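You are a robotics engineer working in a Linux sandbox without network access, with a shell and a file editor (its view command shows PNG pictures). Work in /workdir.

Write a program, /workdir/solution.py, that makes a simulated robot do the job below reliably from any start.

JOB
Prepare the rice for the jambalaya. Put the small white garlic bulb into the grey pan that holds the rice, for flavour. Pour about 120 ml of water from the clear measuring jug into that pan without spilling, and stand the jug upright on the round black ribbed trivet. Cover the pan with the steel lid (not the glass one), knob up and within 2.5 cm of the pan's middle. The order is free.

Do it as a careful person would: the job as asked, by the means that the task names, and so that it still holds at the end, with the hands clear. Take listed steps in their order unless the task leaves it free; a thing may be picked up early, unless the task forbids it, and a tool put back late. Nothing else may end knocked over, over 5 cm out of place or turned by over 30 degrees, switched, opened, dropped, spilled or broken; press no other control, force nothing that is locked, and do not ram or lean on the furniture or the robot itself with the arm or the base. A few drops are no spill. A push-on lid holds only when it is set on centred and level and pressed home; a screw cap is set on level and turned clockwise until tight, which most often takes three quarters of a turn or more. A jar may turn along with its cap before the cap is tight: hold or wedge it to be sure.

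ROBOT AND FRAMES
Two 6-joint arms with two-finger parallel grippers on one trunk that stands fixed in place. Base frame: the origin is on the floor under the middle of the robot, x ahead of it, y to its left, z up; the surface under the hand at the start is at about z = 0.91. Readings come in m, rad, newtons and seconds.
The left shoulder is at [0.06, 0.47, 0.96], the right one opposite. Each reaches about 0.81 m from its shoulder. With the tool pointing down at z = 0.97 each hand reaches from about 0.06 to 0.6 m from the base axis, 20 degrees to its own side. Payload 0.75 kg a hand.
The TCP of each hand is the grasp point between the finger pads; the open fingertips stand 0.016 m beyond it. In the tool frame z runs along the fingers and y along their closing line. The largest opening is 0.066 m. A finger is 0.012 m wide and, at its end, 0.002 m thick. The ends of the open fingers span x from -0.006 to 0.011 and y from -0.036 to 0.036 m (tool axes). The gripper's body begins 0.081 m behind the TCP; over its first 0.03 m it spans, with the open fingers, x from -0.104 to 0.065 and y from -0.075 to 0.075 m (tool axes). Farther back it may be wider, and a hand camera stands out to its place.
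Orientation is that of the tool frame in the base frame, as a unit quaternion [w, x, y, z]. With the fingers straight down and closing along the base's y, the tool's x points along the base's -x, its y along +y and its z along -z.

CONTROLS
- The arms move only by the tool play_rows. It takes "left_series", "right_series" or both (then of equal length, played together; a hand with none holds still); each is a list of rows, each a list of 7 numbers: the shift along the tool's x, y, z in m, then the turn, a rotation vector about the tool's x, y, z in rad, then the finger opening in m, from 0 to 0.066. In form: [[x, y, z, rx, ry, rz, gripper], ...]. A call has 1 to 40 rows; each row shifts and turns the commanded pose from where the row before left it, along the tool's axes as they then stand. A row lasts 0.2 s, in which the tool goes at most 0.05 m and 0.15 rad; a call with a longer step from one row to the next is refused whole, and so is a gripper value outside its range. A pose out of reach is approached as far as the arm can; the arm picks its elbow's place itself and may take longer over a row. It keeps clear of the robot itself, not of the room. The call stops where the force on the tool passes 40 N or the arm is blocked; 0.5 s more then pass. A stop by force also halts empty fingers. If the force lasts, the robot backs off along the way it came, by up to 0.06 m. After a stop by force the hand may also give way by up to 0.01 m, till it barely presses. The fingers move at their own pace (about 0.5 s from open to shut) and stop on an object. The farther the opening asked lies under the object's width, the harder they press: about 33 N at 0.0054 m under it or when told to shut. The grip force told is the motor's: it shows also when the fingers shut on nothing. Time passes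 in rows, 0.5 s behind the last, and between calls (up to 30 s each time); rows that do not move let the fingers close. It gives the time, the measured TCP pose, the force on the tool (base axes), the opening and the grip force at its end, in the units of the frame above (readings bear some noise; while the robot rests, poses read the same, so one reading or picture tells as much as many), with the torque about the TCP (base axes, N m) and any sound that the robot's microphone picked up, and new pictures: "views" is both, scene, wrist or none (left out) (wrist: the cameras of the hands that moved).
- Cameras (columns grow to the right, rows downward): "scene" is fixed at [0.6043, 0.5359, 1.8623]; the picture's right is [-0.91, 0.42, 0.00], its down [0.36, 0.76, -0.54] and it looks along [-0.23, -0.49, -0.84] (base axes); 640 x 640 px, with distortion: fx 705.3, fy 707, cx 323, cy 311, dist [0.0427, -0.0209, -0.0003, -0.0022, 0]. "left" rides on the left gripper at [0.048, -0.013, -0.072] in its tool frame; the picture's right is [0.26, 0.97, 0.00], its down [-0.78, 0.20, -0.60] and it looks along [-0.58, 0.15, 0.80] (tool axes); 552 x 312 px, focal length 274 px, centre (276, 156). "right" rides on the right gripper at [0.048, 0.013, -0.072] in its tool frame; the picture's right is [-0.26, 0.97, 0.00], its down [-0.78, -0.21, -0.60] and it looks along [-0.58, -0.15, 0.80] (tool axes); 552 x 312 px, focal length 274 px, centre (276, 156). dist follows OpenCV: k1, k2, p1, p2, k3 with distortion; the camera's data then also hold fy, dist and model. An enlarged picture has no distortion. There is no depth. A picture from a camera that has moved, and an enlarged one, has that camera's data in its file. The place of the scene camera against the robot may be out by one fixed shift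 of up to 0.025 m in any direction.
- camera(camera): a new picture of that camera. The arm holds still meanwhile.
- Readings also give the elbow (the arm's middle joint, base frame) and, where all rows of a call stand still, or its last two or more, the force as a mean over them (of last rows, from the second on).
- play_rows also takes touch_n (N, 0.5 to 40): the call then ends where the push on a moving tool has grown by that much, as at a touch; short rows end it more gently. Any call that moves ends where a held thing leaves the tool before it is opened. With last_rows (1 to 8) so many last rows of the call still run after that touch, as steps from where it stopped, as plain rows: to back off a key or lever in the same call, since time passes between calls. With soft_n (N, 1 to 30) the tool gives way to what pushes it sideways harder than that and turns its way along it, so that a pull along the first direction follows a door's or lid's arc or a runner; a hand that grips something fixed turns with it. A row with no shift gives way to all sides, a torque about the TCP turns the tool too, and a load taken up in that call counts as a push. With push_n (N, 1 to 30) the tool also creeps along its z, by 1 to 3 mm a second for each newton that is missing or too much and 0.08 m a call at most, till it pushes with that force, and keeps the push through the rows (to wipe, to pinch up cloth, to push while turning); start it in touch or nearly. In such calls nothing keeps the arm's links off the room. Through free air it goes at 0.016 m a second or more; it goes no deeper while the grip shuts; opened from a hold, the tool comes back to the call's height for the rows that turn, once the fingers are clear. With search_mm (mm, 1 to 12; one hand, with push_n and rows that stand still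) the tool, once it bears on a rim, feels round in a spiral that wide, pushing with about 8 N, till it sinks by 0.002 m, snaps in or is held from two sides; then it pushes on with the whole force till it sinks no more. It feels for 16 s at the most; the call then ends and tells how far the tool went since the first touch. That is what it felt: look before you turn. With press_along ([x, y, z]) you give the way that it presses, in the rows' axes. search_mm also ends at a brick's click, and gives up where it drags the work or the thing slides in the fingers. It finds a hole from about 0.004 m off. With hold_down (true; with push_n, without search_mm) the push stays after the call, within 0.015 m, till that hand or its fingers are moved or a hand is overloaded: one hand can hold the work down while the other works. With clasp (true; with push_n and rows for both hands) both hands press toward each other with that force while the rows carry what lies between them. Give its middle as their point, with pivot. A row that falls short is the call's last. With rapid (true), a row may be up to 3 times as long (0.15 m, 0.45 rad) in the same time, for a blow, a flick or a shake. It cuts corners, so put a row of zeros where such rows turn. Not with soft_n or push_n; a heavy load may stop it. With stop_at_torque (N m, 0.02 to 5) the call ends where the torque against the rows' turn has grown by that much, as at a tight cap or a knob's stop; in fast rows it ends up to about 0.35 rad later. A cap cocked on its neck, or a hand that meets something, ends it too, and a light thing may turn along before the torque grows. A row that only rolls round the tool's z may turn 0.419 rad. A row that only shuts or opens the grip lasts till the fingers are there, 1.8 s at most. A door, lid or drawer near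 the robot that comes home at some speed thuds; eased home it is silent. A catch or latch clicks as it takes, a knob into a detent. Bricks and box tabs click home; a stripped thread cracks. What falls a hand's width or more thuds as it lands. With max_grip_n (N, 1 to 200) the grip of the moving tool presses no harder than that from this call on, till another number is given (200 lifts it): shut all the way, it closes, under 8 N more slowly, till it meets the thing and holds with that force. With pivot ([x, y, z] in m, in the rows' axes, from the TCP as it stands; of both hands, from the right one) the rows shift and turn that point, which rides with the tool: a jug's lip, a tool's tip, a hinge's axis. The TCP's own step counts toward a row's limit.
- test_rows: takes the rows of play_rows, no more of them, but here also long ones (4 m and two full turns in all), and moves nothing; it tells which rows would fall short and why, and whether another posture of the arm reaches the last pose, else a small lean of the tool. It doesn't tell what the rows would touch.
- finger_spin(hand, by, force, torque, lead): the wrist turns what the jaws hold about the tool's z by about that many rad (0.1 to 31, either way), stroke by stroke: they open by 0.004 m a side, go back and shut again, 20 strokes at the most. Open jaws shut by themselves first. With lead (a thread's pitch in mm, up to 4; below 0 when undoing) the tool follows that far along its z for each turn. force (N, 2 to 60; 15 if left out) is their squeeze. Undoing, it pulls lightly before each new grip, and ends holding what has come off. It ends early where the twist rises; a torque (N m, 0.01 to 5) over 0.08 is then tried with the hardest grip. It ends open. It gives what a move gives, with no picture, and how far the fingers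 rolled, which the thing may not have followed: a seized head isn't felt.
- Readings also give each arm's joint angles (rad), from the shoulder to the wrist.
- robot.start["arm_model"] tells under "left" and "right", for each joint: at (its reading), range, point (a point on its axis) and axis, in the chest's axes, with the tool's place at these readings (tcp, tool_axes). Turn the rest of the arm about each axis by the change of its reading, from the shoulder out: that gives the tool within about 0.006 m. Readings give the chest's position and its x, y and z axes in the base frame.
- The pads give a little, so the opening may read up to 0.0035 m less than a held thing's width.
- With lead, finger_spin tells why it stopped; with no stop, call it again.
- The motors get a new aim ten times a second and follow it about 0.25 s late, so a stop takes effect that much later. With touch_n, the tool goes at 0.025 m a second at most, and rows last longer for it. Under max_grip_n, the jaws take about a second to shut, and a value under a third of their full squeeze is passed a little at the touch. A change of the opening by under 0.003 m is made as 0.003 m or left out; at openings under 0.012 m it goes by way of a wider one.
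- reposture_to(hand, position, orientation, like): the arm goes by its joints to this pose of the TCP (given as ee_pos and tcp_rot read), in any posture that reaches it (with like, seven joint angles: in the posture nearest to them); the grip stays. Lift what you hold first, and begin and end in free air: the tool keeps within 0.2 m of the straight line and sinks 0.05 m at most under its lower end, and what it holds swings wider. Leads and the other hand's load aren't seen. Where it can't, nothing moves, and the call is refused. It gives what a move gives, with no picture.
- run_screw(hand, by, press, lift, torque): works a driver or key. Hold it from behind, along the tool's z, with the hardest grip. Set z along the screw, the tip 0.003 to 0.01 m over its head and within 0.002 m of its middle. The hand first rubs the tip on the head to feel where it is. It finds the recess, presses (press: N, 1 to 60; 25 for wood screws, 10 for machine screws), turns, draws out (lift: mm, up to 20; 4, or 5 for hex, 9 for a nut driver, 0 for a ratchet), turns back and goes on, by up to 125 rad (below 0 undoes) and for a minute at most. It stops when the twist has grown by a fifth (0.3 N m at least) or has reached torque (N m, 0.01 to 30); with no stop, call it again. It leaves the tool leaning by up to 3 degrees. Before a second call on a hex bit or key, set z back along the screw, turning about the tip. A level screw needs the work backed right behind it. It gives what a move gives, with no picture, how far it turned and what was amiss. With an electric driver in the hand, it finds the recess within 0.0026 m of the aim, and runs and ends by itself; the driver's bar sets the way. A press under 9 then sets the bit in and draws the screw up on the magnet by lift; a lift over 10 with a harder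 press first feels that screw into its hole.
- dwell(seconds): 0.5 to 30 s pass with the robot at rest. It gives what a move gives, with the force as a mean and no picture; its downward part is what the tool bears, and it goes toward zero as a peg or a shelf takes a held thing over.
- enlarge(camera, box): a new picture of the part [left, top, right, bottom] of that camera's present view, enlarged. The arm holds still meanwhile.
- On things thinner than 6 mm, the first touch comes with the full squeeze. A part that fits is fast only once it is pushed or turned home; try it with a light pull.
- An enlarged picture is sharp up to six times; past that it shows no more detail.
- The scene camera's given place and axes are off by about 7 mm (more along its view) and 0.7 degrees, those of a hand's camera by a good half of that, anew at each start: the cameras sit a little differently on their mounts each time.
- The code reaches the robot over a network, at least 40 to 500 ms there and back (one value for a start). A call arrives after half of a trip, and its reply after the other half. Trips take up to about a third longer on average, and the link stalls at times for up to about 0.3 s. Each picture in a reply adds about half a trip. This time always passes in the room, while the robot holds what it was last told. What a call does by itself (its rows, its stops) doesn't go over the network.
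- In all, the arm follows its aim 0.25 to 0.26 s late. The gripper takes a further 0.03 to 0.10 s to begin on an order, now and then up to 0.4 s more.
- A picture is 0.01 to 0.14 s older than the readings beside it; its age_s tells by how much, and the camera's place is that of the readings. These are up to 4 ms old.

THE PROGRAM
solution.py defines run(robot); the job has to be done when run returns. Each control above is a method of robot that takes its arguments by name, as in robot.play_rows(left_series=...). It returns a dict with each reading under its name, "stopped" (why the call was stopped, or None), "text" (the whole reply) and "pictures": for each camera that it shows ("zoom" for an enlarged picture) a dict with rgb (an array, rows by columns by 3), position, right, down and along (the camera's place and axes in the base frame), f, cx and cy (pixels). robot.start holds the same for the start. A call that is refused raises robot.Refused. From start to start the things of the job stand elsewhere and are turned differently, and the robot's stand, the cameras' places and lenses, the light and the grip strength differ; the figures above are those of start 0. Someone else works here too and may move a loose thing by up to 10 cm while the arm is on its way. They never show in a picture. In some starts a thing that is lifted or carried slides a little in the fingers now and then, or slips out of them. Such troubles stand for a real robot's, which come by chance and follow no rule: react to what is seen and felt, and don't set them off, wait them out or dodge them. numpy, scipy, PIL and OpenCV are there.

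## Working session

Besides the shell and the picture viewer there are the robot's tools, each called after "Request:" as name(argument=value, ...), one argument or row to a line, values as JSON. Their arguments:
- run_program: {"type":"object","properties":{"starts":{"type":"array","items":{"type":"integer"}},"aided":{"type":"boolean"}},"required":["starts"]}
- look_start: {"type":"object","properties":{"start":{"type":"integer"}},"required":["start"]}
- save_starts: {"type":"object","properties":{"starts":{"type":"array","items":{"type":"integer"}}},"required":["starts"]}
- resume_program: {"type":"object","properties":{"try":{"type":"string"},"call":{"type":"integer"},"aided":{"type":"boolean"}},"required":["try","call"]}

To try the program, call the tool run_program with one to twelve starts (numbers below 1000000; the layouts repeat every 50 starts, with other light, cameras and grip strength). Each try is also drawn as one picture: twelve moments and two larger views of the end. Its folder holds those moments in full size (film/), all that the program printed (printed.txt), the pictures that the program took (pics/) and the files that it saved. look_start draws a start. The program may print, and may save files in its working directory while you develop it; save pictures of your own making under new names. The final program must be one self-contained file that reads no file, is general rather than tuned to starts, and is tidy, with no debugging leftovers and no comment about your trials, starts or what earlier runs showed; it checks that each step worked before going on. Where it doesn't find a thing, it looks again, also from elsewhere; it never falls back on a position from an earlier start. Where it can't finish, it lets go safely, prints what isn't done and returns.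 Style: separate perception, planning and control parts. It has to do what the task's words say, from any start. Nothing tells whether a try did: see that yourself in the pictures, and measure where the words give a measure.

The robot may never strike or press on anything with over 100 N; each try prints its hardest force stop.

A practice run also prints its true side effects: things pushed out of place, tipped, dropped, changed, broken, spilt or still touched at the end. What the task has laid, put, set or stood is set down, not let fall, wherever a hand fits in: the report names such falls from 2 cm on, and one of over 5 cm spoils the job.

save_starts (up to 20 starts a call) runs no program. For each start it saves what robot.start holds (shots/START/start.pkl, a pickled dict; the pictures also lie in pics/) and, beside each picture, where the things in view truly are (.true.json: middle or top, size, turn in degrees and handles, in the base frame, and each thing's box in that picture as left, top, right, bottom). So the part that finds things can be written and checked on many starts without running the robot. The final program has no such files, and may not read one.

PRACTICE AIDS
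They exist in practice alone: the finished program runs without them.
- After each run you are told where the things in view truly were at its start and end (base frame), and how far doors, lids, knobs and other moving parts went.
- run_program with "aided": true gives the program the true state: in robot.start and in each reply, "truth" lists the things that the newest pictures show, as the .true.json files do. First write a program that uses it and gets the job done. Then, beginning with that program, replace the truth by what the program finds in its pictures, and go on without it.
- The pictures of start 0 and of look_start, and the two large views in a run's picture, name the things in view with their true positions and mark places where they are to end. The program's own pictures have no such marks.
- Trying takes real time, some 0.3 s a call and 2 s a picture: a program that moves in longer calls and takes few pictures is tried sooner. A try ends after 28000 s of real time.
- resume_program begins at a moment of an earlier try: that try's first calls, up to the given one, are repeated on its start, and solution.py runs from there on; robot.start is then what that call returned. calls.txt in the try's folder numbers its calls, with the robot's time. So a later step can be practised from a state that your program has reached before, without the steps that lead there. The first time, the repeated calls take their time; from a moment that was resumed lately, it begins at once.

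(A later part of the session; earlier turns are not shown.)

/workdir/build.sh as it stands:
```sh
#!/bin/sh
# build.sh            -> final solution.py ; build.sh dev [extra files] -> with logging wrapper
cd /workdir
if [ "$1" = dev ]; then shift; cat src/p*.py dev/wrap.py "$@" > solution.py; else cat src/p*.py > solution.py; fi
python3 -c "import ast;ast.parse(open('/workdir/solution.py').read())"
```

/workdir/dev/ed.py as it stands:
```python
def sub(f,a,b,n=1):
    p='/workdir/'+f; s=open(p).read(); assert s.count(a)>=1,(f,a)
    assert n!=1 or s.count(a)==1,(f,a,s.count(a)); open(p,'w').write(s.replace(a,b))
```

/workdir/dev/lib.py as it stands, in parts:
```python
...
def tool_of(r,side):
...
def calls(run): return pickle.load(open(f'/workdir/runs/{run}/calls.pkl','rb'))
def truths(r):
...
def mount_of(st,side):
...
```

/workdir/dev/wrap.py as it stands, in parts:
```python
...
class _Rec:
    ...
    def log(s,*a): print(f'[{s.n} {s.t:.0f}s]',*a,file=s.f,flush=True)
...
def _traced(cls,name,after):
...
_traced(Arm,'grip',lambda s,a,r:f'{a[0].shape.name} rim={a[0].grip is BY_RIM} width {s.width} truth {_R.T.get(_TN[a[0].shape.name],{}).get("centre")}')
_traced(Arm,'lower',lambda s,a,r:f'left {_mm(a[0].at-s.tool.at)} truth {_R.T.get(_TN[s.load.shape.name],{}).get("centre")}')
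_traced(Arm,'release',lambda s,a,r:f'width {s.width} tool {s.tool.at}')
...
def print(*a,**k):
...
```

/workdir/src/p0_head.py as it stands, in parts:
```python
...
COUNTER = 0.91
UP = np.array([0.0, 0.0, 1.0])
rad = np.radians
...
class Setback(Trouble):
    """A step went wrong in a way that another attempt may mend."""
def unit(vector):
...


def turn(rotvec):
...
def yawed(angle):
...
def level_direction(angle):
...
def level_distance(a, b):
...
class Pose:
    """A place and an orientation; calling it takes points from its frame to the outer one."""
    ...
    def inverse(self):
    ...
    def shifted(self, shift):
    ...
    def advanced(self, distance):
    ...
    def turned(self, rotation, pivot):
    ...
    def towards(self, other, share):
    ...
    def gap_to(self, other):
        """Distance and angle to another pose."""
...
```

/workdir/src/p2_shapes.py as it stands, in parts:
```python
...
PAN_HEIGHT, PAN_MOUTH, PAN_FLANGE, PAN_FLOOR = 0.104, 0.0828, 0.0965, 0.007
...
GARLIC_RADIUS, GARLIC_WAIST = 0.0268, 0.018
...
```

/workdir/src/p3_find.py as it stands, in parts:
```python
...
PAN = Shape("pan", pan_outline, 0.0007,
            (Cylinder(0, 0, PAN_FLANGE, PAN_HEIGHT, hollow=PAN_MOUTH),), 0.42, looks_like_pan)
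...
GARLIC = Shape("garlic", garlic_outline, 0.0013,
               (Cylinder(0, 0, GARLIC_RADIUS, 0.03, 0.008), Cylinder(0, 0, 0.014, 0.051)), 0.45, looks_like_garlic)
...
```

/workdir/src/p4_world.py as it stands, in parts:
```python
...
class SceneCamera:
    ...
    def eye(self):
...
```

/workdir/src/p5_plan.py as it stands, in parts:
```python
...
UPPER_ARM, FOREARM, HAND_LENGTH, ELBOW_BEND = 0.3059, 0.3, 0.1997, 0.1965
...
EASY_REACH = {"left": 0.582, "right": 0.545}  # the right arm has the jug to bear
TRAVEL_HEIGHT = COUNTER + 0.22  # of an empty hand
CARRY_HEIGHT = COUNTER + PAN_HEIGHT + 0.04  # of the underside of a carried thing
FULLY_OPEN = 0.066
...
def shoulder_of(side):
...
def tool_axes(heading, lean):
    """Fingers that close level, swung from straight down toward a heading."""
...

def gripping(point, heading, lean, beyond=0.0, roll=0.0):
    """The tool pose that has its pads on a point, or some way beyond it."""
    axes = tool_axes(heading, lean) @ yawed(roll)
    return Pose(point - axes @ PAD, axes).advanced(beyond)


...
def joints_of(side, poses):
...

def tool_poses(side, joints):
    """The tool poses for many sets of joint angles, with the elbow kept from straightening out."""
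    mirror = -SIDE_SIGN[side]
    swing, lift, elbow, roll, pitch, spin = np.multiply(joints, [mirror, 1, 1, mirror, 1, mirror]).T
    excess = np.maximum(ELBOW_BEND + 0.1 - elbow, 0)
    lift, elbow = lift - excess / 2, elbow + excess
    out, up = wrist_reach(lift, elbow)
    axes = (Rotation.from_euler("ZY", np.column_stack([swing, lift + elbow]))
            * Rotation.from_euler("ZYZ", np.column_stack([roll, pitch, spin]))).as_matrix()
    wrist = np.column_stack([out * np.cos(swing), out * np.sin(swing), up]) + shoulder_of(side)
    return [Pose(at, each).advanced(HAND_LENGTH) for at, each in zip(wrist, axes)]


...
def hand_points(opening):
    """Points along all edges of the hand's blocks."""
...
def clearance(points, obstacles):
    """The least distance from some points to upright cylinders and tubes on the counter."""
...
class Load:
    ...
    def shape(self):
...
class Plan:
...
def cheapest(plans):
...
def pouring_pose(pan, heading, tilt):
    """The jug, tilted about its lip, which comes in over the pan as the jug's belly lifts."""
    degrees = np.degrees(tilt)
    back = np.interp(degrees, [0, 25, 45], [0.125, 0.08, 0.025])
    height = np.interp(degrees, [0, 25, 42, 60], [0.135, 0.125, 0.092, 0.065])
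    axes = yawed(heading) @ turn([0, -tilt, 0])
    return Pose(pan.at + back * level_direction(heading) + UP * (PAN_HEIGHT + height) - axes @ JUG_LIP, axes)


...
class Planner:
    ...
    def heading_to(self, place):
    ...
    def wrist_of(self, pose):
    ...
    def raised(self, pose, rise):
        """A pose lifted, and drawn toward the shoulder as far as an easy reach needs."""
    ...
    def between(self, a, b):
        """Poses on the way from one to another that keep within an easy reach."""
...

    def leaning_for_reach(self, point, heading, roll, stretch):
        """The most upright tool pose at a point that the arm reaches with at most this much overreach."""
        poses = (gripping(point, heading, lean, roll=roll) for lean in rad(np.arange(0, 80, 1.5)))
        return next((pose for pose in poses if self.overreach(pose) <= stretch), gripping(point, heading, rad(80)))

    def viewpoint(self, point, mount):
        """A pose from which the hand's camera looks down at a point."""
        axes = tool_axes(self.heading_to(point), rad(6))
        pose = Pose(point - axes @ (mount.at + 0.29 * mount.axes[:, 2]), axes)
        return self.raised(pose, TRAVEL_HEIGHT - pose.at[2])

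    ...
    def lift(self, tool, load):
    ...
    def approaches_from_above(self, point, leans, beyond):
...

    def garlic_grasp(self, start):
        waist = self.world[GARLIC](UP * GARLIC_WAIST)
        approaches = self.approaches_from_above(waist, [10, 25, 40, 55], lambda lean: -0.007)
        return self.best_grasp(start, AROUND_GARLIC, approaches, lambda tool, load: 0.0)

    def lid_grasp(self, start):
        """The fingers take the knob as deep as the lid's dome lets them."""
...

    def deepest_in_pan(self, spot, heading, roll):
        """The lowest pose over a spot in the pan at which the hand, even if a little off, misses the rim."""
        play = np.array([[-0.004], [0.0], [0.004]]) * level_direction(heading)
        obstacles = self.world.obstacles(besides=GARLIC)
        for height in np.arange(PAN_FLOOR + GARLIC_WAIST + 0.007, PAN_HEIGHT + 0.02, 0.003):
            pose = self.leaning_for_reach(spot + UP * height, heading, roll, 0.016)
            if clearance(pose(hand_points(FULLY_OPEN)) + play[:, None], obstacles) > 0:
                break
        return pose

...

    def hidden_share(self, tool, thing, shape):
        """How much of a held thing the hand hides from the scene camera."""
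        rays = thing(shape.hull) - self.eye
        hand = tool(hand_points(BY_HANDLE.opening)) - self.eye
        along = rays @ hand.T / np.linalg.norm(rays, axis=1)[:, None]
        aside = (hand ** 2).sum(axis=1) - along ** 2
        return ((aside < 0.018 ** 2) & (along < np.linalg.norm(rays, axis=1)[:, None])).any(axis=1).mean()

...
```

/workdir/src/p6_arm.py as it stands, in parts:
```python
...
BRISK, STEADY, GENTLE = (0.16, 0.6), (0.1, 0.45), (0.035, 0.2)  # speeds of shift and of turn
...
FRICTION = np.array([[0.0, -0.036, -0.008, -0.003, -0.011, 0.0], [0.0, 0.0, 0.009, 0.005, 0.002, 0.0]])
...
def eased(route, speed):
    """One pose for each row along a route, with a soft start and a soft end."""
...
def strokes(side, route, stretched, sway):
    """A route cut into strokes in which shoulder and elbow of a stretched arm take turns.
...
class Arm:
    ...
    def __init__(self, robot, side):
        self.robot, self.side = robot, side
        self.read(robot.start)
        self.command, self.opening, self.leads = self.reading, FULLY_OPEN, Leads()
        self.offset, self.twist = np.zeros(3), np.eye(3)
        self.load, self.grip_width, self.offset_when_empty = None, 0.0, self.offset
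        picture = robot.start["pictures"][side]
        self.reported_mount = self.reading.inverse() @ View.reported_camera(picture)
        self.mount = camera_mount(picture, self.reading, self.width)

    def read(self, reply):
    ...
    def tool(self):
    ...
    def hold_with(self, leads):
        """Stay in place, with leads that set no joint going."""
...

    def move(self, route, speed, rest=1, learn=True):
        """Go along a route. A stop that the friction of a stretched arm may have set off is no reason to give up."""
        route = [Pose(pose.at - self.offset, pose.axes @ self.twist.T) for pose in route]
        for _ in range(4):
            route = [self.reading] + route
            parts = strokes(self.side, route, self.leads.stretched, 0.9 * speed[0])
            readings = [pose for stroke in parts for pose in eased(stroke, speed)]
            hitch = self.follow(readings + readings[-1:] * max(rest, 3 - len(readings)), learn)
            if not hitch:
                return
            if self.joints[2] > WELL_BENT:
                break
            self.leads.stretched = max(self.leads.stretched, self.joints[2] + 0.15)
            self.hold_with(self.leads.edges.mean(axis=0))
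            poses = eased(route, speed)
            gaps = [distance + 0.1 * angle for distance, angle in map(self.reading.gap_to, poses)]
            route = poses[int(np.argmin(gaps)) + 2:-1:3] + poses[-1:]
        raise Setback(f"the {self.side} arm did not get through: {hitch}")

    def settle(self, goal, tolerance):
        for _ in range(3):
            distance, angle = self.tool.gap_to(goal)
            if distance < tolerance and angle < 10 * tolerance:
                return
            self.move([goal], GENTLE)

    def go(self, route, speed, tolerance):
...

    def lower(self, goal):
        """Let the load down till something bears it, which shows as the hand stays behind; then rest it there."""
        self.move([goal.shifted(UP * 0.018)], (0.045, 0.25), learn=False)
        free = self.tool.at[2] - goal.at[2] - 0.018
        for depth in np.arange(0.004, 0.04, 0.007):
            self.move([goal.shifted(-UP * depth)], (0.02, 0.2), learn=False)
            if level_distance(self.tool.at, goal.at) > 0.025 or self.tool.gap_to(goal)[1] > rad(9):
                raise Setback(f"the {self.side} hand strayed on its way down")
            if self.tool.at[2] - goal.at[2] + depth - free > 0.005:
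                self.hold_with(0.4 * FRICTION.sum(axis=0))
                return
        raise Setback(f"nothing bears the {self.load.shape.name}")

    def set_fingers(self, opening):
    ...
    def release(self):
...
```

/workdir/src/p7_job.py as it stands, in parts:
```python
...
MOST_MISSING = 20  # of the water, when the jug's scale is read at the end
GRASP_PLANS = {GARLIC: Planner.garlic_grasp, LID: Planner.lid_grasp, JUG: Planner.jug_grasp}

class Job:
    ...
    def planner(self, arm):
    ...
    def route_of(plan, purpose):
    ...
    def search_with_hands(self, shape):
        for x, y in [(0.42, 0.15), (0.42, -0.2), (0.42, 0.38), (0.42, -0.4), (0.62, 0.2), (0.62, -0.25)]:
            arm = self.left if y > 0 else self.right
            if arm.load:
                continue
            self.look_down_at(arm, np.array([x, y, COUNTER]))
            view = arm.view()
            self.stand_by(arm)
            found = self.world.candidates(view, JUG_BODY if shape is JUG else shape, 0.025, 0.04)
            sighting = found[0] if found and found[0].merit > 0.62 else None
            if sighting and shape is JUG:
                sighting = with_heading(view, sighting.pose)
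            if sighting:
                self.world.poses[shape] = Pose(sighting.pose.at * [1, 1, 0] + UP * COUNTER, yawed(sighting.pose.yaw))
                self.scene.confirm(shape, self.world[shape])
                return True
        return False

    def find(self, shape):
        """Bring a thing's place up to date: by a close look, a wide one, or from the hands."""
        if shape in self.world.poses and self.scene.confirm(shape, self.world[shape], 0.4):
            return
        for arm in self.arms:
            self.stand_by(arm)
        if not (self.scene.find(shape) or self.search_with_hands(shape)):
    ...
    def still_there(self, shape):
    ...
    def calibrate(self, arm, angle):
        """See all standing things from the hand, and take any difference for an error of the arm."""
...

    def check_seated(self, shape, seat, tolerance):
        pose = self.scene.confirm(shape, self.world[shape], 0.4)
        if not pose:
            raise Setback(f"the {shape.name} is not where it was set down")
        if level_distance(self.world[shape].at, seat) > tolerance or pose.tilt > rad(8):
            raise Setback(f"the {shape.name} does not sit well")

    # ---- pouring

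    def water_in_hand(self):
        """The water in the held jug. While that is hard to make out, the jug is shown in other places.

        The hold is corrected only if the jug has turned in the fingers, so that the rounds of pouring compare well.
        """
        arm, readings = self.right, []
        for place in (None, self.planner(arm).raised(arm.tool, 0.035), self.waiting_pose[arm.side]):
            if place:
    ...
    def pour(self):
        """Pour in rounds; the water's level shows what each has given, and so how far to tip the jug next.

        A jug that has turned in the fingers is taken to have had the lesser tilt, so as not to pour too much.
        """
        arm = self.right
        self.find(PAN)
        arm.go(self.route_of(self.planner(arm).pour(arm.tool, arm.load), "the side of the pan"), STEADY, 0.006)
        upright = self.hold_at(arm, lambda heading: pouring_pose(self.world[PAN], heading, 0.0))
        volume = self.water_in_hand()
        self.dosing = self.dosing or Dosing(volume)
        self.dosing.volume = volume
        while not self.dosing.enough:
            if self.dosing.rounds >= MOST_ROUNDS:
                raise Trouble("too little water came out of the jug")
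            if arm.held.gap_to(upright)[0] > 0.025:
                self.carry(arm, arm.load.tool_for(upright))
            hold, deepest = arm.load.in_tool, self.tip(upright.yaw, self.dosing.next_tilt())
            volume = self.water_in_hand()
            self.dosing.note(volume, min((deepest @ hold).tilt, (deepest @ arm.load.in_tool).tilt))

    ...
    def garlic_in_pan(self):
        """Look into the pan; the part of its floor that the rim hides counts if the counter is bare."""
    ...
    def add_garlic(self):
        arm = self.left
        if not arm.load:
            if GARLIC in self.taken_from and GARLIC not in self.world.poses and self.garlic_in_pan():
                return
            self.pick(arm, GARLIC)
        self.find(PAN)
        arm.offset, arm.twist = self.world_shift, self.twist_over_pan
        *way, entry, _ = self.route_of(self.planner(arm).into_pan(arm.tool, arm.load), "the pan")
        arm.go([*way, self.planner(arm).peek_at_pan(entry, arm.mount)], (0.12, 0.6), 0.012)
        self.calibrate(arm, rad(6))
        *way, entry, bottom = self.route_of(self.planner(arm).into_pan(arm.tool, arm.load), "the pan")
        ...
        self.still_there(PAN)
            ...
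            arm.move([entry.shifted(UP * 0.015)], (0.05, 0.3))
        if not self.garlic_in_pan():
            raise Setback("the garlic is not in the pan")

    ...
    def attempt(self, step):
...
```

```bash
cd /workdir && for s in 021_start123 021_start129 020_start102; do echo == $s; grep -E -B4 -A1 "held thing left|slipped" runs/$s/log.txt | cut -c1-170 | head -9; python3 - $s <<'E'
exec(open('/workdir/dev/lib.py').read())
import re
run=sys.argv[1]; L=open(f'/workdir/runs/{run}/log.txt').read(); g=int(re.findall(r'\[(\d+) \d+s\] grip garlic',L)[0]); e=int(re.findall(r'\[(\d+) \d+s\] PRINT Trying again, because the garlic slip',L)[0])
for n,name,kw,r,t in calls(run)[1]:
    if g-1<=n<=min(e,g+19) and 'left_series' in kw:
        T=truths(r); c=T.get('garlic bulb'); tool=tool_of(r,'left')
        print(' ',n,np.round(tool.at,3),r['left_gripper_width'],r['left_grip_force'],c and (np.round(tool.inverse()(c['centre'])*1000),c['centre'][2],c['tilt']))
E
done
```

```text
== 021_start123
[27 40s] settle left left [-3, -1, -1] 0.4deg q2 [-32, 3] offset [-11, 11, -6] twist [-1.3  0.6 -1.9]
[28 40s] home_in garlic sup 0.86/0.70/1.00 shift [0, 0, -2] turn [-0.  -0.1 -0. ] tilt 0.1 
[28 40s] settle left left [-2, -1, -3] 0.3deg q2 [-32, 3] offset [-11, 11, -4] twist [-1.3  0.7 -1.9]
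[29 42s] grip garlic rim=False width 0.0542 truth [0.453, 0.307, 0.936]
[30 44s] play_rows ['stopped in row 7 (left hand): the held thing left the tool; the commanded pose is now the measured one']
[32 47s] PRINT Trying again, because the garlic slipped out of the fingers.
[33 47s] confirm garlic sup 0.76/0.58/1.00 shift [14, -5, 10] turn [-0.   0.1 -0. ] tilt 0.1 true [-11, 11, 10] t0
  29 [0.452 0.308 0.942] 0.0542 32.5 (array([-0., -1.,  6.]), 0.936, 3)
  30 [0.452 0.308 0.979] 0.0 26.4 (array([-3.,  0., 45.]), 0.936, 0)
  31 [0.452 0.307 0.979] 0.0657 0.0 (array([-3.,  0., 45.]), 0.936, 0)
  32 [0.43  0.314 1.051] 0.0657 0.1 (array([-12.,   6., 120.]), 0.936, 0)
== 021_start129
[40 91s] settle left left [0, 0, -3] 0.2deg q2 [-43, 4] offset [-5, -20, 1] twist [-2.3  2.4  0.1]
[41 91s] drift pan sup 0.86/0.77/0.72 shift [1, -1, 3] turn [-0.3  0.1  0. ] tilt 0.3 true [-8, -24, 3] t0
[43 96s] settle left left [0, 0, 2] 0.4deg q2 [-44, -2] offset [-5, -20, 1] twist [-2.3  2.4  0.1]
[44 96s] drift pan sup 0.87/0.76/0.64 shift [1, -2, 0] turn [-0.  -0.1 -0. ] tilt 0.1 true [-8, -25, 0] t0
[48 129s] play_rows ['stopped in row 32 (left hand): the held thing left the tool; the commanded pose is now the measured one']
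[48 129s] lower raised Setback('the garlic slipped out of the fingers')
[49 133s] play_rows ['stopped in row 16 (left hand): the force on the tool passed its limit at 40 N (the readings are from after the stop); the commanded pose is now the 
[51 138s] play_rows ['stopped in row 15 (left hand): the force on the tool passed its limit at 40 N (the readings are from after the stop); the commanded pose is now the 
[54 150s] play_rows ['stopped in row 4 (left hand): the force on the tool passed its limit at 40 N (the readings are from after the stop); the commanded pose is now the m
  31 [0.345 0.095 0.944] 0.0531 25.2 (array([-2.,  1., 10.]), 0.936, 1)
  32 [0.345 0.096 0.981] 0.0531 24.6 (array([-2.,  3., 11.]), 0.972, 1)
  34 [0.406 0.086 1.046] 0.0526 23.9 (array([ 0.,  1., 14.]), 1.036, 18)
  36 [0.508 0.002 1.091] 0.0526 24.2 (array([ 1.,  2., 14.]), 1.08, 17)
  37 [ 0.516 -0.005  1.078] 0.0526 23.7 (array([ 1.,  2., 15.]), 1.067, 17)
  38 [ 0.517 -0.006  1.093] 0.0526 24.0 (array([ 1.,  3., 15.]), 1.082, 18)
  39 [ 0.517 -0.004  1.08 ] 0.0526 23.5 (array([ 1.,  2., 14.]), 1.069, 17)
  40 [ 0.517 -0.004  1.088] 0.0526 23.7 (array([ 2.,  2., 14.]), 1.077, 18)
  42 [ 0.516 -0.004  1.037] 0.0526 24.1 (array([ 0.,  2., 14.]), 1.026, 12)
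  43 [ 0.517 -0.004  1.042] 0.0526 24.0 (array([ 1.,  2., 14.]), 1.031, 12)
  45 [ 0.515 -0.002  1.017] 0.0526 23.7 (array([ 1.,  4., 13.]), 1.005, 7)
  46 [ 0.518 -0.004  0.974] 0.0526 24.2 (array([ 1.,  3., 13.]), 0.962, 5)
  47 [ 0.521 -0.006  0.967] 0.0525 23.5 (array([ 2.,  4., 12.]), 0.955, 11)
  48 [ 0.519 -0.006  0.966] 0.0 20.1 (array([-11.,   0.,  33.]), 0.942, 3)
  49 [ 0.52  -0.007  0.989] 0.0658 0.0 (array([ 3.,  1., 52.]), 0.942, 3)
  50 [ 0.521 -0.008  0.992] 0.0658 0.1 (array([ 7.,  1., 54.]), 0.942, 3)
== 020_start102
[31 50s] settle left left [0, 0, 0] 0.2deg q2 [-13, 4] offset [21, -12, -5] twist [-2.  -1.4  1.4]
[32 50s] home_in garlic sup 0.87/0.72/0.88 shift [1, 1, -2] turn [-0. -0. -0.] tilt 0.0 
[32 50s] settle left left [0, 2, -2] 0.3deg q2 [-13, 4] offset [20, -14, -3] twist [-2.  -1.4  1.4]
[33 51s] grip garlic rim=False width 0.0493 truth [0.309, 0.243, 0.936]
[34 54s] play_rows ['stopped in row 8 (left hand): the held thing left the tool; the commanded pose is now the measured one']
[36 57s] PRINT Trying again, because the garlic slipped out of the fingers.
[37 57s] confirm garlic sup 0.74/0.50/0.75 shift [4, -4, 2] turn [-0.  0.  0.] tilt 0.0 true [18, -5, 2] t0
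  33 [0.307 0.248 0.946] 0.0493 29.5 (array([-3., -2., 11.]), 0.936, 1)
  34 [0.307 0.248 0.98 ] 0.0 25.6 (array([-1., -1., 45.]), 0.936, 0)
  35 [0.307 0.248 0.98 ] 0.0657 0.1 (array([-1., -2., 45.]), 0.936, 0)
  36 [0.291 0.264 1.048] 0.0657 0.2 (array([-13.,  -0., 115.]), 0.936, 0)
```

```bash
cd /workdir && grep -n "GARLIC_WAIST" src/p2_shapes.py && cp -r src /tmp/src_021 && python3 - <<'E'
exec(open('dev/ed.py').read())
J='src/p7_job.py';P='src/p5_plan.py';A='src/p6_arm.py'
sub('src/p0_head.py','''import re
''','''import re
from contextlib import contextmanager
''')
sub(P,'''def tool_poses(side, joints):''','''def leant(pose, wrist, shoulder, span):
    """A tool pose leant about its TCP, so that its wrist comes to lie at a span from the shoulder."""
    along, out, distance = unit(pose.at - wrist), unit(pose.at - shoulder), np.linalg.norm(pose.at - shoulder)
    cosine = (distance ** 2 + HAND_LENGTH ** 2 - span ** 2) / (2 * HAND_LENGTH * distance)
    angle = np.arccos(along @ out) - np.arccos(np.clip(cosine, -1, 1))
    return pose.turned(turn(angle * unit(np.cross(along, out))), pose.at)


def tool_poses(side, joints):''')
s=open(P).read()
a=s.index('    def leaning_for_reach'); b=s.index('    def viewpoint')
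s=s[:a]+'''    def reaching(self, point, roll, span):
        """The most upright tool pose at a point that has the wrist within a span of the shoulder."""
        pose = gripping(point, self.heading_to(point), 0.0, roll=roll)
        wrist = self.wrist_of(pose)
        return leant(pose, wrist, self.shoulder, min(span, np.linalg.norm(wrist - self.shoulder)))

'''+s[b:]
a=s.index('    def deepest_in_pan'); b=s.index('    def hidden_share')
s=s[:a]+'''    def deepest_in_pan(self, resting, roll, span):
        """The lowest pose over a point in the pan at which the hand, even if a little off, misses the rim."""
        play = np.array([[-0.004], [0.0], [0.004]]) * level_direction(self.heading_to(resting))
        obstacles = self.world.obstacles(besides=GARLIC)
        for height in np.arange(0.0, PAN_HEIGHT, 0.003):
            pose = self.reaching(resting + UP * height, roll, span)
            if clearance(pose(hand_points(FULLY_OPEN)) + play[:, None], obstacles) > 0:
                break
        return pose

    def into_pan(self, start, load):
        """The route over the pan, and down to the lowest place that the hand can take the garlic to.

        The elbow stays as it is on the way down. The hand goes deeper when the arm is stretched,
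        and, if it has to lean far, when it is rolled over by half a turn.
        """
        pan, up, plans = self.world[PAN], self.lift(start, load), []
        floor = pan.at + UP * (PAN_FLOOR + load.held_at[2])
        for roll, (span, bias), aside in product(rad([0, 25, -25, 164, -164, 150, -150]), PAN_SPANS.items(),
                                                 np.arange(-0.016, 0.025, 0.008)):
            shift = aside * level_direction(self.heading_to(pan.at))
            bottom = self.deepest_in_pan(floor + shift, roll, span)
            entry = self.reaching(pan.at + shift + UP * (PAN_HEIGHT + 0.07), roll,
                                  np.linalg.norm(self.wrist_of(bottom) - self.shoulder))
            cost = bias + 5 * abs(aside) + 0.25 * start.gap_to(entry)[1] + ((bottom.at[2] - floor[2]) / 0.012) ** 2
            plans.append(Plan(cost, [*up, *self.between(up[-1], entry), entry, bottom]))
        best = Plan(np.inf, [])
        for plan in sorted(plans, key=lambda plan: plan.cost):
            if plan.cost < best.cost:
                best = cheapest([best, Plan(plan.cost + self.cost(plan.route[2:-1], FULLY_OPEN, load), plan.route)])
        return best

    def peek_at_pan(self, entry, mount):
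        """A pose near the entry from which the hand's camera looks down at the rim all round the garlic, or None."""
        sight = entry.axes @ mount.axes[:, 2]
        if sight[2] > -0.88:
            return None
        return self.raised(Pose(self.world[PAN](UP * PAN_HEIGHT) + sight * 0.06 / sight[2], entry.axes), 0)

'''+s[b:]
open(P,'w').write(s)
sub(P,'''TRAVEL_HEIGHT =''','''PAN_SPANS = {0.55: 0.0, 0.57: 0.4, 0.585: 0.7, 0.597: 0.7}  # reaches into the pan, and what each costs
TRAVEL_HEIGHT =''')
sub(P,'''    def garlic_grasp(self, start):
        waist = self.world[GARLIC](UP * GARLIC_WAIST)
        approaches = self.approaches_from_above(waist, [10, 25, 40, 55], lambda lean: -0.007)
''','''    def garlic_grasp(self, start):
        """The farther off the pan stands, the more the garlic is held by the very fingertips, to get it deep."""
        waist = self.world[GARLIC](UP * GARLIC_WAIST)
        beyond = np.interp(level_distance(self.world[PAN].at, self.shoulder), [0.62, 0.69], [-0.003, -0.007])
        approaches = self.approaches_from_above(waist, [10, 25, 40, 55], lambda lean: beyond)
''')
sub(A,'''        self.offset, self.twist = np.zeros(3), np.eye(3)
''','''        self.offset, self.twist, self.may_lean = np.zeros(3), np.eye(3), False
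''')
sub(A,'''    def move(self, route, speed, rest=1, learn=True):''','''    @contextmanager
    def leaning_freely(self):
        """Meanwhile only the TCP follows the routes, and the hand leans as it must to keep the elbow still."""
        self.may_lean = True
        try:
            yield
        finally:
            self.may_lean = False

    def paced(self, route, speed):
        """One pose for each row along a route that begins with the present reading."""
        if not self.may_lean:
            return [pose for stroke in strokes(self.side, route, self.leads.stretched, 0.9 * speed[0])
                    for pose in eased(stroke, speed)]
        shoulder = shoulder_of(self.side)
        span = np.linalg.norm(self.reading.advanced(-HAND_LENGTH).at - shoulder)
        return [leant(pose, pose.advanced(-HAND_LENGTH).at, shoulder, span) for pose in eased(route, speed)]

    def move(self, route, speed, rest=1, learn=True):''')
sub(A,'''            parts = strokes(self.side, route, self.leads.stretched, 0.9 * speed[0])
            readings = [pose for stroke in parts for pose in eased(stroke, speed)]
''','''            readings = self.paced(route, speed)
''')
sub(A,'''            if distance < tolerance and angle < 10 * tolerance:''','''            if distance < tolerance and (self.may_lean or angle < 10 * tolerance):''')
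sub(A,'''    def lower(self, goal):
        """Let the load down till something bears it, which shows as the hand stays behind; then rest it there."""
''','''    def sink(self, goal, farthest):
        """Go down to a goal, and on till something stops the hand, which shows as it stays behind; tells if it did."""
''')
sub(A,'''np.arange(0.004, 0.04, 0.007):''','''np.arange(0.004, farthest, 0.007):''')
sub(A,'''                self.hold_with(0.4 * FRICTION.sum(axis=0))
                return
        raise Setback(f"nothing bears the {self.load.shape.name}")
''','''                return True
        return False

    def lower(self, goal):
        """Let the load down till something bears it, and rest it there."""
        if not self.sink(goal, 0.04):
            raise Setback(f"nothing bears the {self.load.shape.name}")
        self.hold_with(0.4 * FRICTION.sum(axis=0))
''')
s=open(J).read()
a=s.index('        self.find(PAN)\n        arm.offset, arm.twist = self.world_shift'); b=s.index('        if not self.garlic_in_pan():\n            raise')
s=s[:a]+'''        self.lay_in_pan(arm, *self.go_over_pan(arm))
'''+s[b:]
open(J,'w').write(s)
sub(J,'''    # ---- pouring
''','''    def go_over_pan(self, arm):
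        """Take the garlic over the pan, by way of a look at the rim; gives that pose and the lowest one under it."""
        self.find(PAN)
        arm.offset, arm.twist = self.world_shift, self.twist_over_pan
        *way, entry, bottom = self.route_of(self.planner(arm).into_pan(arm.tool, arm.load), "the pan")
        peek = self.planner(arm).peek_at_pan(entry, arm.mount)
        if peek:
            arm.go([*way, peek], (0.12, 0.6), 0.012)
            self.calibrate(arm, rad(6))
            *way, entry, bottom = self.route_of(self.planner(arm).into_pan(arm.tool, arm.load), "the pan")
        arm.go([*way, entry], STEADY, 0.006)
        self.still_there(PAN)
        return entry, bottom

    def lay_in_pan(self, arm, entry, bottom):
        """Let the garlic go on the pan's floor, or as close over it as the rim lets the hand get."""
        with arm.leaning_freely():
            try:
                arm.go([entry.towards(bottom, 0.3)], STEADY, 0.004)
                self.still_there(PAN)
                arm.sink(bottom, 0.012)
                self.still_there(PAN)
                if arm.tool.at[2] - arm.load.held_at[2] - COUNTER - PAN_FLOOR > HIGHEST_FALL:
                    raise Setback("the hand does not get deep enough into the pan")
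                arm.release()
            finally:
                arm.move([entry.shifted(UP * 0.015)], (0.05, 0.3))

    # ---- pouring
''')
sub(J,'''GRASP_PLANS =''','''HIGHEST_FALL = 0.048  # of the garlic, where the hand does not fit into the pan
GRASP_PLANS =''')
sub('dev/wrap.py','''_traced(Arm,'lower',''','''_traced(Arm,'sink',''')
E
cat dev/plan.py dev/few.py dev/nopour.py
```

```text
14:GARLIC_RADIUS, GARLIC_WAIST = 0.0268, 0.018
89:    size = np.array([GARLIC_RADIUS, GARLIC_RADIUS, GARLIC_WAIST + 0.001])
90:    sight = (eye - UP * GARLIC_WAIST) / size
94:    span = 2 * np.pi - (0.9 if steepness(eye, GARLIC_WAIST) < rad(55) else 0)
96:    return [("warm", ring @ axes.T * size + UP * GARLIC_WAIST)]
exec(open('/workdir/dev/lib.py').read())
N={'rice pan':PAN,'steel lid':LID,'trivet':TRIVET,'garlic bulb':GARLIC,'measuring jug':JUG}
def world_of(T):
    w=World(); w.water=320
    for n,sh in N.items(): w.poses[sh]=true_pose(T,n)
    for n,t in T.items():
        if n not in N and n!='lid': w.clutter.append(Cylinder(*t['centre'][:2],t['size'][0]/2,t['foot_top_z'][1]-COUNTER))
    return w
deg=lambda a:int(round(np.degrees(a)))
def hl(p): return f'h{deg(bearing(p.axes[:,1])-np.pi/2)} l{deg(np.arccos(-p.axes[2,2]))}'
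if __name__=='__main__' and len(sys.argv)>2:
  for s in range(int(sys.argv[2]),int(sys.argv[3])):
    d,T=shot(s); w=world_of(T); eye=np.array(d['pictures']['scene']['position']); o=f'{s}:'; t0=time.time()
    L=Planner('left',np.zeros(3),np.eye(3),w,eye); R=Planner('right',np.zeros(3),np.eye(3),w,eye)
    if 'g' in sys.argv[1]:
        p=L.garlic_grasp(parking_pose('left')); o+=f' G {p.cost:.1f}'
        if p.route:
            g=p.route[-1]; ld=Load.taken(AROUND_GARLIC,w[GARLIC],g); q=L.into_pan(g,ld); o+=f' {hl(g)} in {q.cost:.1f}'
            if q.route: b=q.route[-1]; o+=f' {hl(b)} fall {((b@ld.in_tool)(UP*GARLIC_WAIST)[2]-0.917-0.019)*1000:.0f} off {level_distance(b.at,w[PAN].at)*1000:.0f}'
    if 'l' in sys.argv[1]:
        p=L.lid_grasp(parking_pose('left')); o+=f' L {p.cost:.1f}'
        if p.route: o+=' '+hl(p.route[-1])
    if 'j' in sys.argv[1]:
        p=R.jug_grasp(parking_pose('right')); o+=f' J yaw {deg(w[JUG].yaw)} {p.cost:.1f}'
        if p.grip is BY_HANDLE:
            g=p.route[-1]; ld=Load.taken(BY_HANDLE,w[JUG],g); q=R.pour(g,ld); u=R.set_down(q.route[-1],ld,w.jug_seat)
            o+=f' {hl(g)} pour {deg((q.route[-1]@ld.in_tool).yaw)} {q.cost:.1f} triv {u.cost:.1f}'
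        if p.grip is BY_RIM:
            g=p.route[-1]; ld=Load.taken(BY_RIM,w[JUG],g); q=R.restand(g.shifted(UP*0.04),ld,R.handy_stands(w[JUG].at)); j=(q.route[-1]@ld.in_tool).shifted(-UP*HOVER)
            o+=f' RIM {hl(g)} to {((j.at-w[JUG].at)*1000).round()} {deg(j.yaw)} {q.cost:.1f}'; w.poses[JUG]=j; p=R.jug_grasp(parking_pose('right')); o+=f' then {p.cost:.1f} {p.grip is BY_HANDLE}'
    print(o,f'{time.time()-t0:.1f}s',flush=True)
ATTEMPTS=3
WATER_WANTED=0
ATTEMPTS=2
```

```bash
cd /workdir && python3 - <<'E'
exec(open('dev/ed.py').read())
sub('dev/plan.py','''off {level_distance(b.at,w[PAN].at)*1000:.0f}\'''','''off {level_distance(b.at,w[PAN].at)*1000:.0f} d {level_distance(w[PAN].at,L.shoulder):.3f} q {joints_of("left",[b])[0].round(2)} peek {L.peek_at_pan(q.route[-2],mount_of(d,"left")) is not None}\'''')
E
python3 dev/plan.py g 0 50 | sort -k15 -n | cut -c1-150
```

```text
42: G 0.7 h-66 l55 in 0.3 h-77 l3 fall 0 off 3 d 0.526 q [ 0.9   0.61  1.06  0.    1.42 -0.43] peek False 0.7s
37: G 0.7 h-26 l10 in 0.2 h-27 l5 fall -1 off 3 d 0.537 q [0.9  0.62 1.06 0.   1.37 0.43] peek False 0.8s
14: G 0.7 h-19 l10 in 0.2 h-25 l8 fall -1 off 11 d 0.539 q [ 0.87  0.62  1.06 -0.    1.31  0.43] peek False 0.8s
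7: G 0.7 h-65 l55 in 0.3 h-49 l7 fall -0 off 3 d 0.544 q [ 0.85  0.62  1.06 -0.    1.33  0.  ] peek False 1.1s
9: G 0.7 h-26 l10 in 0.2 h-53 l8 fall -1 off 3 d 0.545 q [ 0.92  0.62  1.06  0.    1.33 -0.  ] peek False 1.0s
38: G 0.7 h-42 l10 in 0.2 h-55 l8 fall -1 off 3 d 0.546 q [0.96 0.62 1.06 0.   1.32 0.  ] peek False 0.6s
8: G 0.7 h-24 l10 in 0.2 h-38 l12 fall -1 off 11 d 0.551 q [ 0.66  0.62  1.06  0.    1.25 -0.  ] peek False 1.0s
28: G 0.7 h-27 l10 in 0.3 h-47 l12 fall -1 off 11 d 0.552 q [ 0.82  0.62  1.06  0.    1.25 -0.  ] peek False 1.0s
43: G 0.7 h-39 l10 in 0.2 h-45 l12 fall -1 off 11 d 0.552 q [ 0.79  0.62  1.06 -0.    1.25  0.  ] peek False 0.8s
3: G 0.7 h-73 l55 in 0.3 h-51 l13 fall -0 off 11 d 0.555 q [0.9  0.62 1.06 0.   1.23 0.  ] peek False 0.9s
32: G 0.7 h-37 l10 in 0.3 h-52 l16 fall -1 off 19 d 0.560 q [ 0.91  0.63  1.06  0.    1.16 -0.  ] peek False 0.7s
21: G 0.9 h-82 l25 in 0.3 h-80 l19 fall -1 off 27 d 0.561 q [ 0.98  0.64  1.06  0.    1.12 -0.43] peek False 0.8s
6: G 0.7 h-59 l55 in 0.4 h-47 l22 fall -1 off 27 d 0.573 q [ 0.82  0.64  1.06  0.    1.05 -0.  ] peek False 1.5s
39: G 0.7 h-92 l55 in 0.9 h-80 l19 fall -1 off 27 d 0.584 q [ 0.98  0.73  0.89 -0.    1.18 -0.43] peek False 1.0s
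15: G 0.7 h-66 l55 in 0.8 h-52 l18 fall -1 off 19 d 0.586 q [ 0.9   0.73  0.89  0.    1.21 -0.  ] peek False 1.1s
35: G 0.7 h-86 l55 in 0.9 h-55 l22 fall -1 off 27 d 0.592 q [ 0.97  0.74  0.89  0.    1.14 -0.  ] peek False 1.7s
23: G 0.7 h-63 l55 in 0.8 h-53 l22 fall -1 off 27 d 0.593 q [ 0.92  0.74  0.89 -0.    1.13  0.  ] peek False 1.9s
25: G 0.7 h-74 l55 in 0.9 h-49 l22 fall -1 off 27 d 0.594 q [ 0.86  0.74  0.89 -0.    1.13  0.  ] peek False 1.7s
45: G 0.7 h-35 l10 in 0.8 h-47 l23 fall -1 off 27 d 0.597 q [ 0.83  0.74  0.89 -0.    1.11  0.  ] peek False 1.5s
4: G 0.7 h-79 l55 in 0.9 h-58 l23 fall -1 off 27 d 0.597 q [ 1.01  0.74  0.89 -0.    1.11  0.  ] peek False 2.1s
5: G 0.7 h-39 l10 in 0.8 h-52 l23 fall -1 off 27 d 0.598 q [ 0.91  0.74  0.89 -0.    1.1  -0.  ] peek False 2.3s
30: G 0.7 h-17 l10 in 1.2 h-40 l17 fall -1 off 19 d 0.600 q [ 0.71  0.82  0.72 -0.    1.3   0.  ] peek False 1.5s
41: G 0.7 h-48 l10 in 1.2 h-48 l18 fall -1 off 19 d 0.601 q [ 0.84  0.82  0.72 -0.    1.29  0.  ] peek False 1.6s
33: G 0.7 h-76 l55 in 1.2 h-56 l18 fall -1 off 19 d 0.603 q [ 0.97  0.82  0.72  0.    1.28 -0.  ] peek False 1.6s
46: G 0.7 h-46 l10 in 1.2 h-54 l18 fall -1 off 19 d 0.604 q [0.95 0.82 0.72 0.   1.28 0.  ] peek False 1.6s
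24: G 0.7 h-80 l55 in 1.3 h-55 l19 fall -1 off 19 d 0.607 q [ 0.96  0.82  0.72 -0.    1.26  0.  ] peek False 2.5s
1: G 0.7 h-32 l10 in 1.3 h-48 l22 fall -1 off 27 d 0.609 q [ 0.84  0.83  0.72  0.    1.21 -0.  ] peek False 2.8s
18: G 0.7 h-26 l10 in 2.3 h-42 l24 fall 11 off 27 d 0.615 q [0.73 0.81 0.72 0.   1.18 0.  ] peek False 2.9s
47: G 0.7 h-34 l10 in 2.3 h-57 l25 fall 10 off 27 d 0.617 q [ 0.99  0.82  0.72 -0.    1.17  0.  ] peek False 3.0s
19: G 0.7 h-39 l10 in 2.4 h-50 l22 fall -1 off 27 d 0.622 q [0.87 0.93 0.54 0.   1.29 0.  ] peek False 3.3s
2: G 0.7 h-42 l10 in 2.4 h-44 l22 fall -1 off 27 d 0.622 q [ 0.76  0.93  0.54  0.    1.29 -0.  ] peek False 3.0s
29: G 0.7 h-93 l55 in 3.6 h-46 l26 fall 11 off 27 d 0.631 q [ 0.79  0.91  0.54  0.    1.24 -0.  ] peek False 2.6s
40: G 0.7 h-82 l55 in 4.5 h-217 l19 fall 13 off 3 d 0.636 q [ 0.9   0.9   0.54  0.    1.38 -2.86] peek True 2.1s
20: G 0.5 h-24 l10 in 5.1 h-244 l20 fall 16 off 3 d 0.640 q [0.85 0.89 0.54 0.   1.36 2.86] peek True 2.5s
48: G 0.4 h-24 l10 in 5.1 h-236 l21 fall 16 off 3 d 0.642 q [0.71 0.9  0.54 0.   1.34 2.86] peek True 4.5s
36: G 0.6 h-36 l25 in 5.1 h-246 l21 fall 16 off 3 d 0.645 q [ 0.9   0.9   0.54 -0.    1.33  2.86] peek True 2.6s
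10: G 0.4 h-26 l10 in 6.4 h-45 l22 fall 23 off 13 d 0.653 q [0.79 0.88 0.54 0.   1.34 0.  ] peek False 3.9s
49: G 0.4 h-37 l10 in 7.4 h-44 l23 fall 26 off 13 d 0.657 q [ 0.77  0.88  0.54 -0.    1.32  0.  ] peek False 3.7s
16: G 0.5 h-38 l25 in 7.4 h-48 l24 fall 26 off 13 d 0.659 q [ 0.84  0.88  0.54 -0.    1.31  0.  ] peek False 4.6s
0: G 0.3 h-33 l10 in 8.7 h-241 l32 fall 29 off 5 d 0.670 q [0.83 0.9  0.54 0.   1.14 2.86] peek True 4.7s
34: G 0.4 h-33 l25 in 8.7 h-238 l32 fall 29 off 5 d 0.672 q [0.77 0.9  0.54 0.   1.13 2.86] peek True 5.4s
31: G 0.3 h-33 l10 in 10.0 h-51 l30 fall 32 off 13 d 0.679 q [ 0.88  0.88  0.54 -0.    1.2  -0.  ] peek False 2.9s
13: G 0.3 h-40 l10 in 10.0 h-49 l31 fall 32 off 13 d 0.682 q [ 0.85  0.89  0.54 -0.    1.18  0.  ] peek False 4.8s
26: G 0.3 h-40 l10 in 10.0 h-57 l31 fall 32 off 13 d 0.684 q [ 0.99  0.89  0.54 -0.    1.17 -0.  ] peek False 3.5s
44: G 0.3 h-38 l10 in 10.0 h-44 l31 fall 32 off 13 d 0.684 q [0.77 0.89 0.54 0.   1.17 0.  ] peek False 3.1s
11: G 0.4 h-36 l25 in 9.9 h-46 l32 fall 32 off 13 d 0.686 q [ 0.8   0.89  0.54  0.    1.16 -0.  ] peek False 4.8s
22: G 0.3 h-40 l10 in 11.4 h-49 l33 fall 35 off 13 d 0.689 q [ 0.85  0.89  0.54 -0.    1.14  0.  ] peek False 4.2s
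17: G 0.3 h-32 l10 in 11.4 h-46 l35 fall 35 off 13 d 0.695 q [ 0.8   0.89  0.54  0.    1.1  -0.  ] peek False 4.7s
12: G 0.4 h-50 l25 in 12.9 h-45 l37 fall 38 off 13 d 0.704 q [0.79 0.9  0.54 0.   1.05 0.  ] peek False 5.4s
27: G 0.3 h-27 l25 in 18.4 h-40 l39 fall 47 off 13 d 0.707 q [0.7  0.89 0.54 0.   1.03 0.  ] peek False 5.2s
```

```bash
cd /workdir && python3 - <<'E'
exec(open('dev/ed.py').read())
P='src/p5_plan.py'
s=open(P).read()
a=s.index('def leant('); b=s.index('def tool_poses(')
s=s[:a]+'''def leant(pose, wrist, shoulder, span):
    """A tool pose leant about the fingers' closing line, so that its wrist lies at a span from the shoulder."""
    along, out = unit(pose.at - wrist), pose.at - shoulder
    ahead, aside = along @ out, np.cross(pose.axes[:, 1], along) @ out
    needed = (out @ out + HAND_LENGTH ** 2 - span ** 2) / (2 * HAND_LENGTH * np.hypot(ahead, aside))
    angle = np.arctan2(aside, ahead) - np.sign(aside) * np.arccos(np.clip(needed, -1, 1))
    return pose.turned(turn(angle * pose.axes[:, 1]), pose.at)


'''+s[b:]
open(P,'w').write(s)
sub(P,'''    def reaching(self, point, roll, span):''','''    def reaching(self, point, heading, span):''')
sub(P,'''        pose = gripping(point, self.heading_to(point), 0.0, roll=roll)
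''','''        pose = gripping(point, heading, 0.0)
''')
sub(P,'''def gripping(point, heading, lean, beyond=0.0, roll=0.0):''','''def gripping(point, heading, lean, beyond=0.0):''')
sub(P,'''    axes = tool_axes(heading, lean) @ yawed(roll)
''','''    axes = tool_axes(heading, lean)
''')
sub(P,'''    def deepest_in_pan(self, resting, roll, span):''','''    def deepest_in_pan(self, resting, heading, span):''')
sub(P,'''level_direction(self.heading_to(resting))''','''level_direction(heading)''')
sub(P,'''self.reaching(resting + UP * height, roll, span)''','''self.reaching(resting + UP * height, heading, span)''')
sub(P,'''        for roll, (span, bias), aside in product(rad([0, 25, -25, 164, -164, 150, -150]), PAN_SPANS.items(),
                                                 np.arange(-0.016, 0.025, 0.008)):
            shift = aside * level_direction(self.heading_to(pan.at))
            bottom = self.deepest_in_pan(floor + shift, roll, span)
            entry = self.reaching(pan.at + shift + UP * (PAN_HEIGHT + 0.07), roll,
''','''        for swing, (span, bias), aside in product(rad([0, 25, -25, 171, -171, 162, -162]), PAN_SPANS.items(),
                                                  np.arange(-0.024, 0.025, 0.008)):
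            heading = self.heading_to(pan.at) + swing
            shift = aside * level_direction(heading)
            bottom = self.deepest_in_pan(floor + shift, heading, span)
            entry = self.reaching(pan.at + shift + UP * (PAN_HEIGHT + 0.07), heading,
''')
sub(P,'''        """The farther off the pan stands, the more the garlic is held by the very fingertips, to get it deep."""
        waist = self.world[GARLIC](UP * GARLIC_WAIST)
        beyond = np.interp(level_distance(self.world[PAN].at, self.shoulder), [0.62, 0.69], [-0.003, -0.007])
        approaches = self.approaches_from_above(waist, [10, 25, 40, 55], lambda lean: beyond)
''','''        """The very fingertips take the garlic, so as to get it deep into the pan."""
        waist = self.world[GARLIC](UP * GARLIC_WAIST)
        approaches = self.approaches_from_above(waist, [10, 25, 40, 55], lambda lean: -0.007)
''')
E
grep -n "roll=" src/*; python3 dev/plan.py g 0 50 | sort -k15 -n | cut -c1-150 | awk 'NR>12'
```

```text
6: G 0.3 h-19 l10 in 0.4 h-47 l22 fall -1 off 27 d 0.573 q [ 0.82  0.64  1.06  0.    1.05 -0.  ] peek False 0.8s
39: G 0.3 h-52 l10 in 0.8 h-56 l18 fall -1 off 19 d 0.584 q [ 0.98  0.72  0.89  0.    1.22 -0.  ] peek False 1.5s
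15: G 0.4 h-26 l25 in 0.7 h-27 l19 fall -1 off 19 d 0.586 q [ 0.94  0.73  0.89 -0.16  1.23  0.5 ] peek False 0.9s
35: G 0.4 h-46 l25 in 0.8 h-55 l22 fall -1 off 27 d 0.592 q [ 0.97  0.73  0.89 -0.    1.14  0.  ] peek False 1.7s
23: G 0.3 h-23 l10 in 0.9 h-251 l19 fall 4 off 11 d 0.593 q [0.87 0.62 1.06 0.13 1.15 2.75] peek True 1.7s
25: G 0.3 h-34 l10 in 0.8 h-49 l22 fall -1 off 27 d 0.594 q [ 0.86  0.73  0.89 -0.    1.13  0.  ] peek False 1.7s
45: G 0.3 h-35 l10 in 0.8 h-47 l23 fall -1 off 27 d 0.597 q [ 0.83  0.74  0.89 -0.    1.11 -0.  ] peek False 1.9s
4: G 0.4 h-39 l25 in 0.8 h-58 l23 fall -1 off 27 d 0.597 q [1.01 0.74 0.89 0.   1.11 0.  ] peek False 1.1s
5: G 0.3 h-39 l10 in 1.1 h-250 l23 fall 7 off 3 d 0.598 q [0.86 0.63 1.06 0.16 1.08 2.73] peek True 1.1s
30: G 0.3 h-17 l10 in 1.1 h-40 l25 fall 5 off 27 d 0.600 q [ 0.71  0.73  0.89 -0.    1.1   0.  ] peek False 2.0s
41: G 0.3 h-48 l10 in 1.2 h-48 l18 fall -1 off 19 d 0.601 q [ 0.84  0.81  0.72  0.    1.29 -0.  ] peek False 2.1s
33: G 0.3 h-36 l25 in 1.2 h-56 l18 fall -1 off 19 d 0.603 q [ 0.97  0.81  0.72 -0.    1.28 -0.  ] peek False 2.4s
46: G 0.3 h-46 l10 in 1.2 h-54 l19 fall -1 off 19 d 0.604 q [ 0.95  0.82  0.72 -0.    1.28  0.  ] peek False 2.2s
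24: G 0.3 h-40 l10 in 1.2 h-55 l22 fall -1 off 27 d 0.607 q [0.96 0.82 0.72 0.   1.22 0.  ] peek False 2.2s
1: G 0.3 h-32 l10 in 1.3 h-48 l22 fall -1 off 27 d 0.609 q [ 0.84  0.82  0.72 -0.    1.21 -0.  ] peek False 1.9s
18: G 0.3 h-26 l10 in 1.4 h-240 l19 fall 4 off 11 d 0.615 q [0.68 0.72 0.89 0.12 1.22 2.76] peek True 1.7s
47: G 0.3 h-34 l10 in 1.5 h-255 l22 fall 7 off 3 d 0.617 q [0.95 0.72 0.89 0.14 1.17 2.75] peek True 2.8s
19: G 0.3 h-39 l10 in 1.9 h-248 l24 fall 10 off 3 d 0.622 q [0.82 0.72 0.89 0.16 1.14 2.74] peek True 3.1s
2: G 0.3 h-42 l10 in 1.9 h-242 l16 fall 1 off 11 d 0.622 q [0.73 0.81 0.72 0.1  1.34 2.78] peek True 1.6s
29: G 0.4 h-53 l25 in 1.9 h-208 l19 fall 4 off 11 d 0.631 q [ 0.84  0.81  0.72 -0.12  1.29 -2.77] peek True 3.3s
40: G 0.5 h-62 l25 in 2.3 h-214 l28 fall 14 off 3 d 0.636 q [ 0.96  0.73  0.89 -0.2   1.07 -2.72] peek True 3.3s
20: G 0.3 h-24 l10 in 2.3 h-247 l25 fall 10 off 3 d 0.640 q [0.81 0.81 0.72 0.16 1.2  2.75] peek True 3.4s
48: G 0.3 h-24 l10 in 2.3 h-239 l25 fall 10 off 3 d 0.642 q [0.66 0.82 0.72 0.16 1.19 2.75] peek True 4.1s
36: G 0.4 h-36 l25 in 2.3 h-250 l26 fall 11 off 3 d 0.645 q [0.85 0.82 0.72 0.17 1.18 2.75] peek True 4.0s
10: G 0.3 h-26 l10 in 2.7 h-243 l29 fall 14 off 3 d 0.653 q [0.73 0.82 0.72 0.19 1.13 2.73] peek True 3.4s
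49: G 0.3 h-37 l10 in 3.6 h-242 l26 fall 10 off 3 d 0.657 q [0.72 0.91 0.54 0.16 1.27 2.76] peek True 4.1s
16: G 0.4 h-38 l25 in 4.0 h-246 l33 fall 20 off 5 d 0.659 q [0.78 0.82 0.72 0.23 1.06 2.71] peek True 2.8s
0: G 0.3 h-33 l10 in 4.8 h-245 l37 fall 24 off 5 d 0.670 q [0.76 0.83 0.72 0.27 0.99 2.69] peek True 4.6s
34: G 0.3 h-33 l25 in 5.2 h-242 l33 fall 20 off 5 d 0.672 q [0.71 0.92 0.54 0.22 1.14 2.73] peek True 5.2s
31: G 0.3 h-33 l10 in 6.0 h-249 l36 fall 23 off 5 d 0.679 q [0.82 0.92 0.54 0.24 1.1  2.72] peek True 4.6s
13: G 0.3 h-40 l10 in 6.0 h-247 l37 fall 24 off 5 d 0.682 q [0.79 0.93 0.54 0.25 1.08 2.71] peek True 4.4s
26: G 0.3 h-40 l10 in 7.0 h-255 l38 fall 27 off 5 d 0.684 q [0.92 0.93 0.54 0.26 1.07 2.71] peek True 4.2s
44: G 0.3 h-38 l10 in 7.0 h-242 l38 fall 27 off 5 d 0.684 q [0.7  0.93 0.54 0.26 1.07 2.71] peek True 5.2s
11: G 0.4 h-36 l25 in 7.0 h-244 l38 fall 27 off 5 d 0.686 q [0.74 0.93 0.54 0.27 1.06 2.71] peek True 5.6s
22: G 0.3 h-40 l10 in 8.0 h-238 l38 fall 27 off 5 d 0.689 q [0.82 0.93 0.54 0.13 1.03 2.92] peek True 5.0s
17: G 0.3 h-32 l10 in 9.3 h-244 l44 fall 33 off 13 d 0.695 q [0.73 0.94 0.54 0.32 0.95 2.67] peek True 3.5s
12: G 0.4 h-50 l25 in 11.3 h-216 l45 fall 37 off 13 d 0.704 q [ 0.83  0.94  0.54 -0.18  0.89 -2.89] peek True 5.0s
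27: G 0.3 h-27 l25 in 11.3 h-229 l46 fall 37 off 13 d 0.707 q [0.67 0.94 0.54 0.18 0.86 2.89] peek True 6.1s
```

```bash
cd /workdir && cat > dev/garlic.py <<'E'
def _MAIN(robot):
    job=Job(robot); job.attempt(job.survey); job.attempt(job.add_garlic); print('garlic done')
E
./build.sh dev dev/garlic.py
```

```text
(no output)
```

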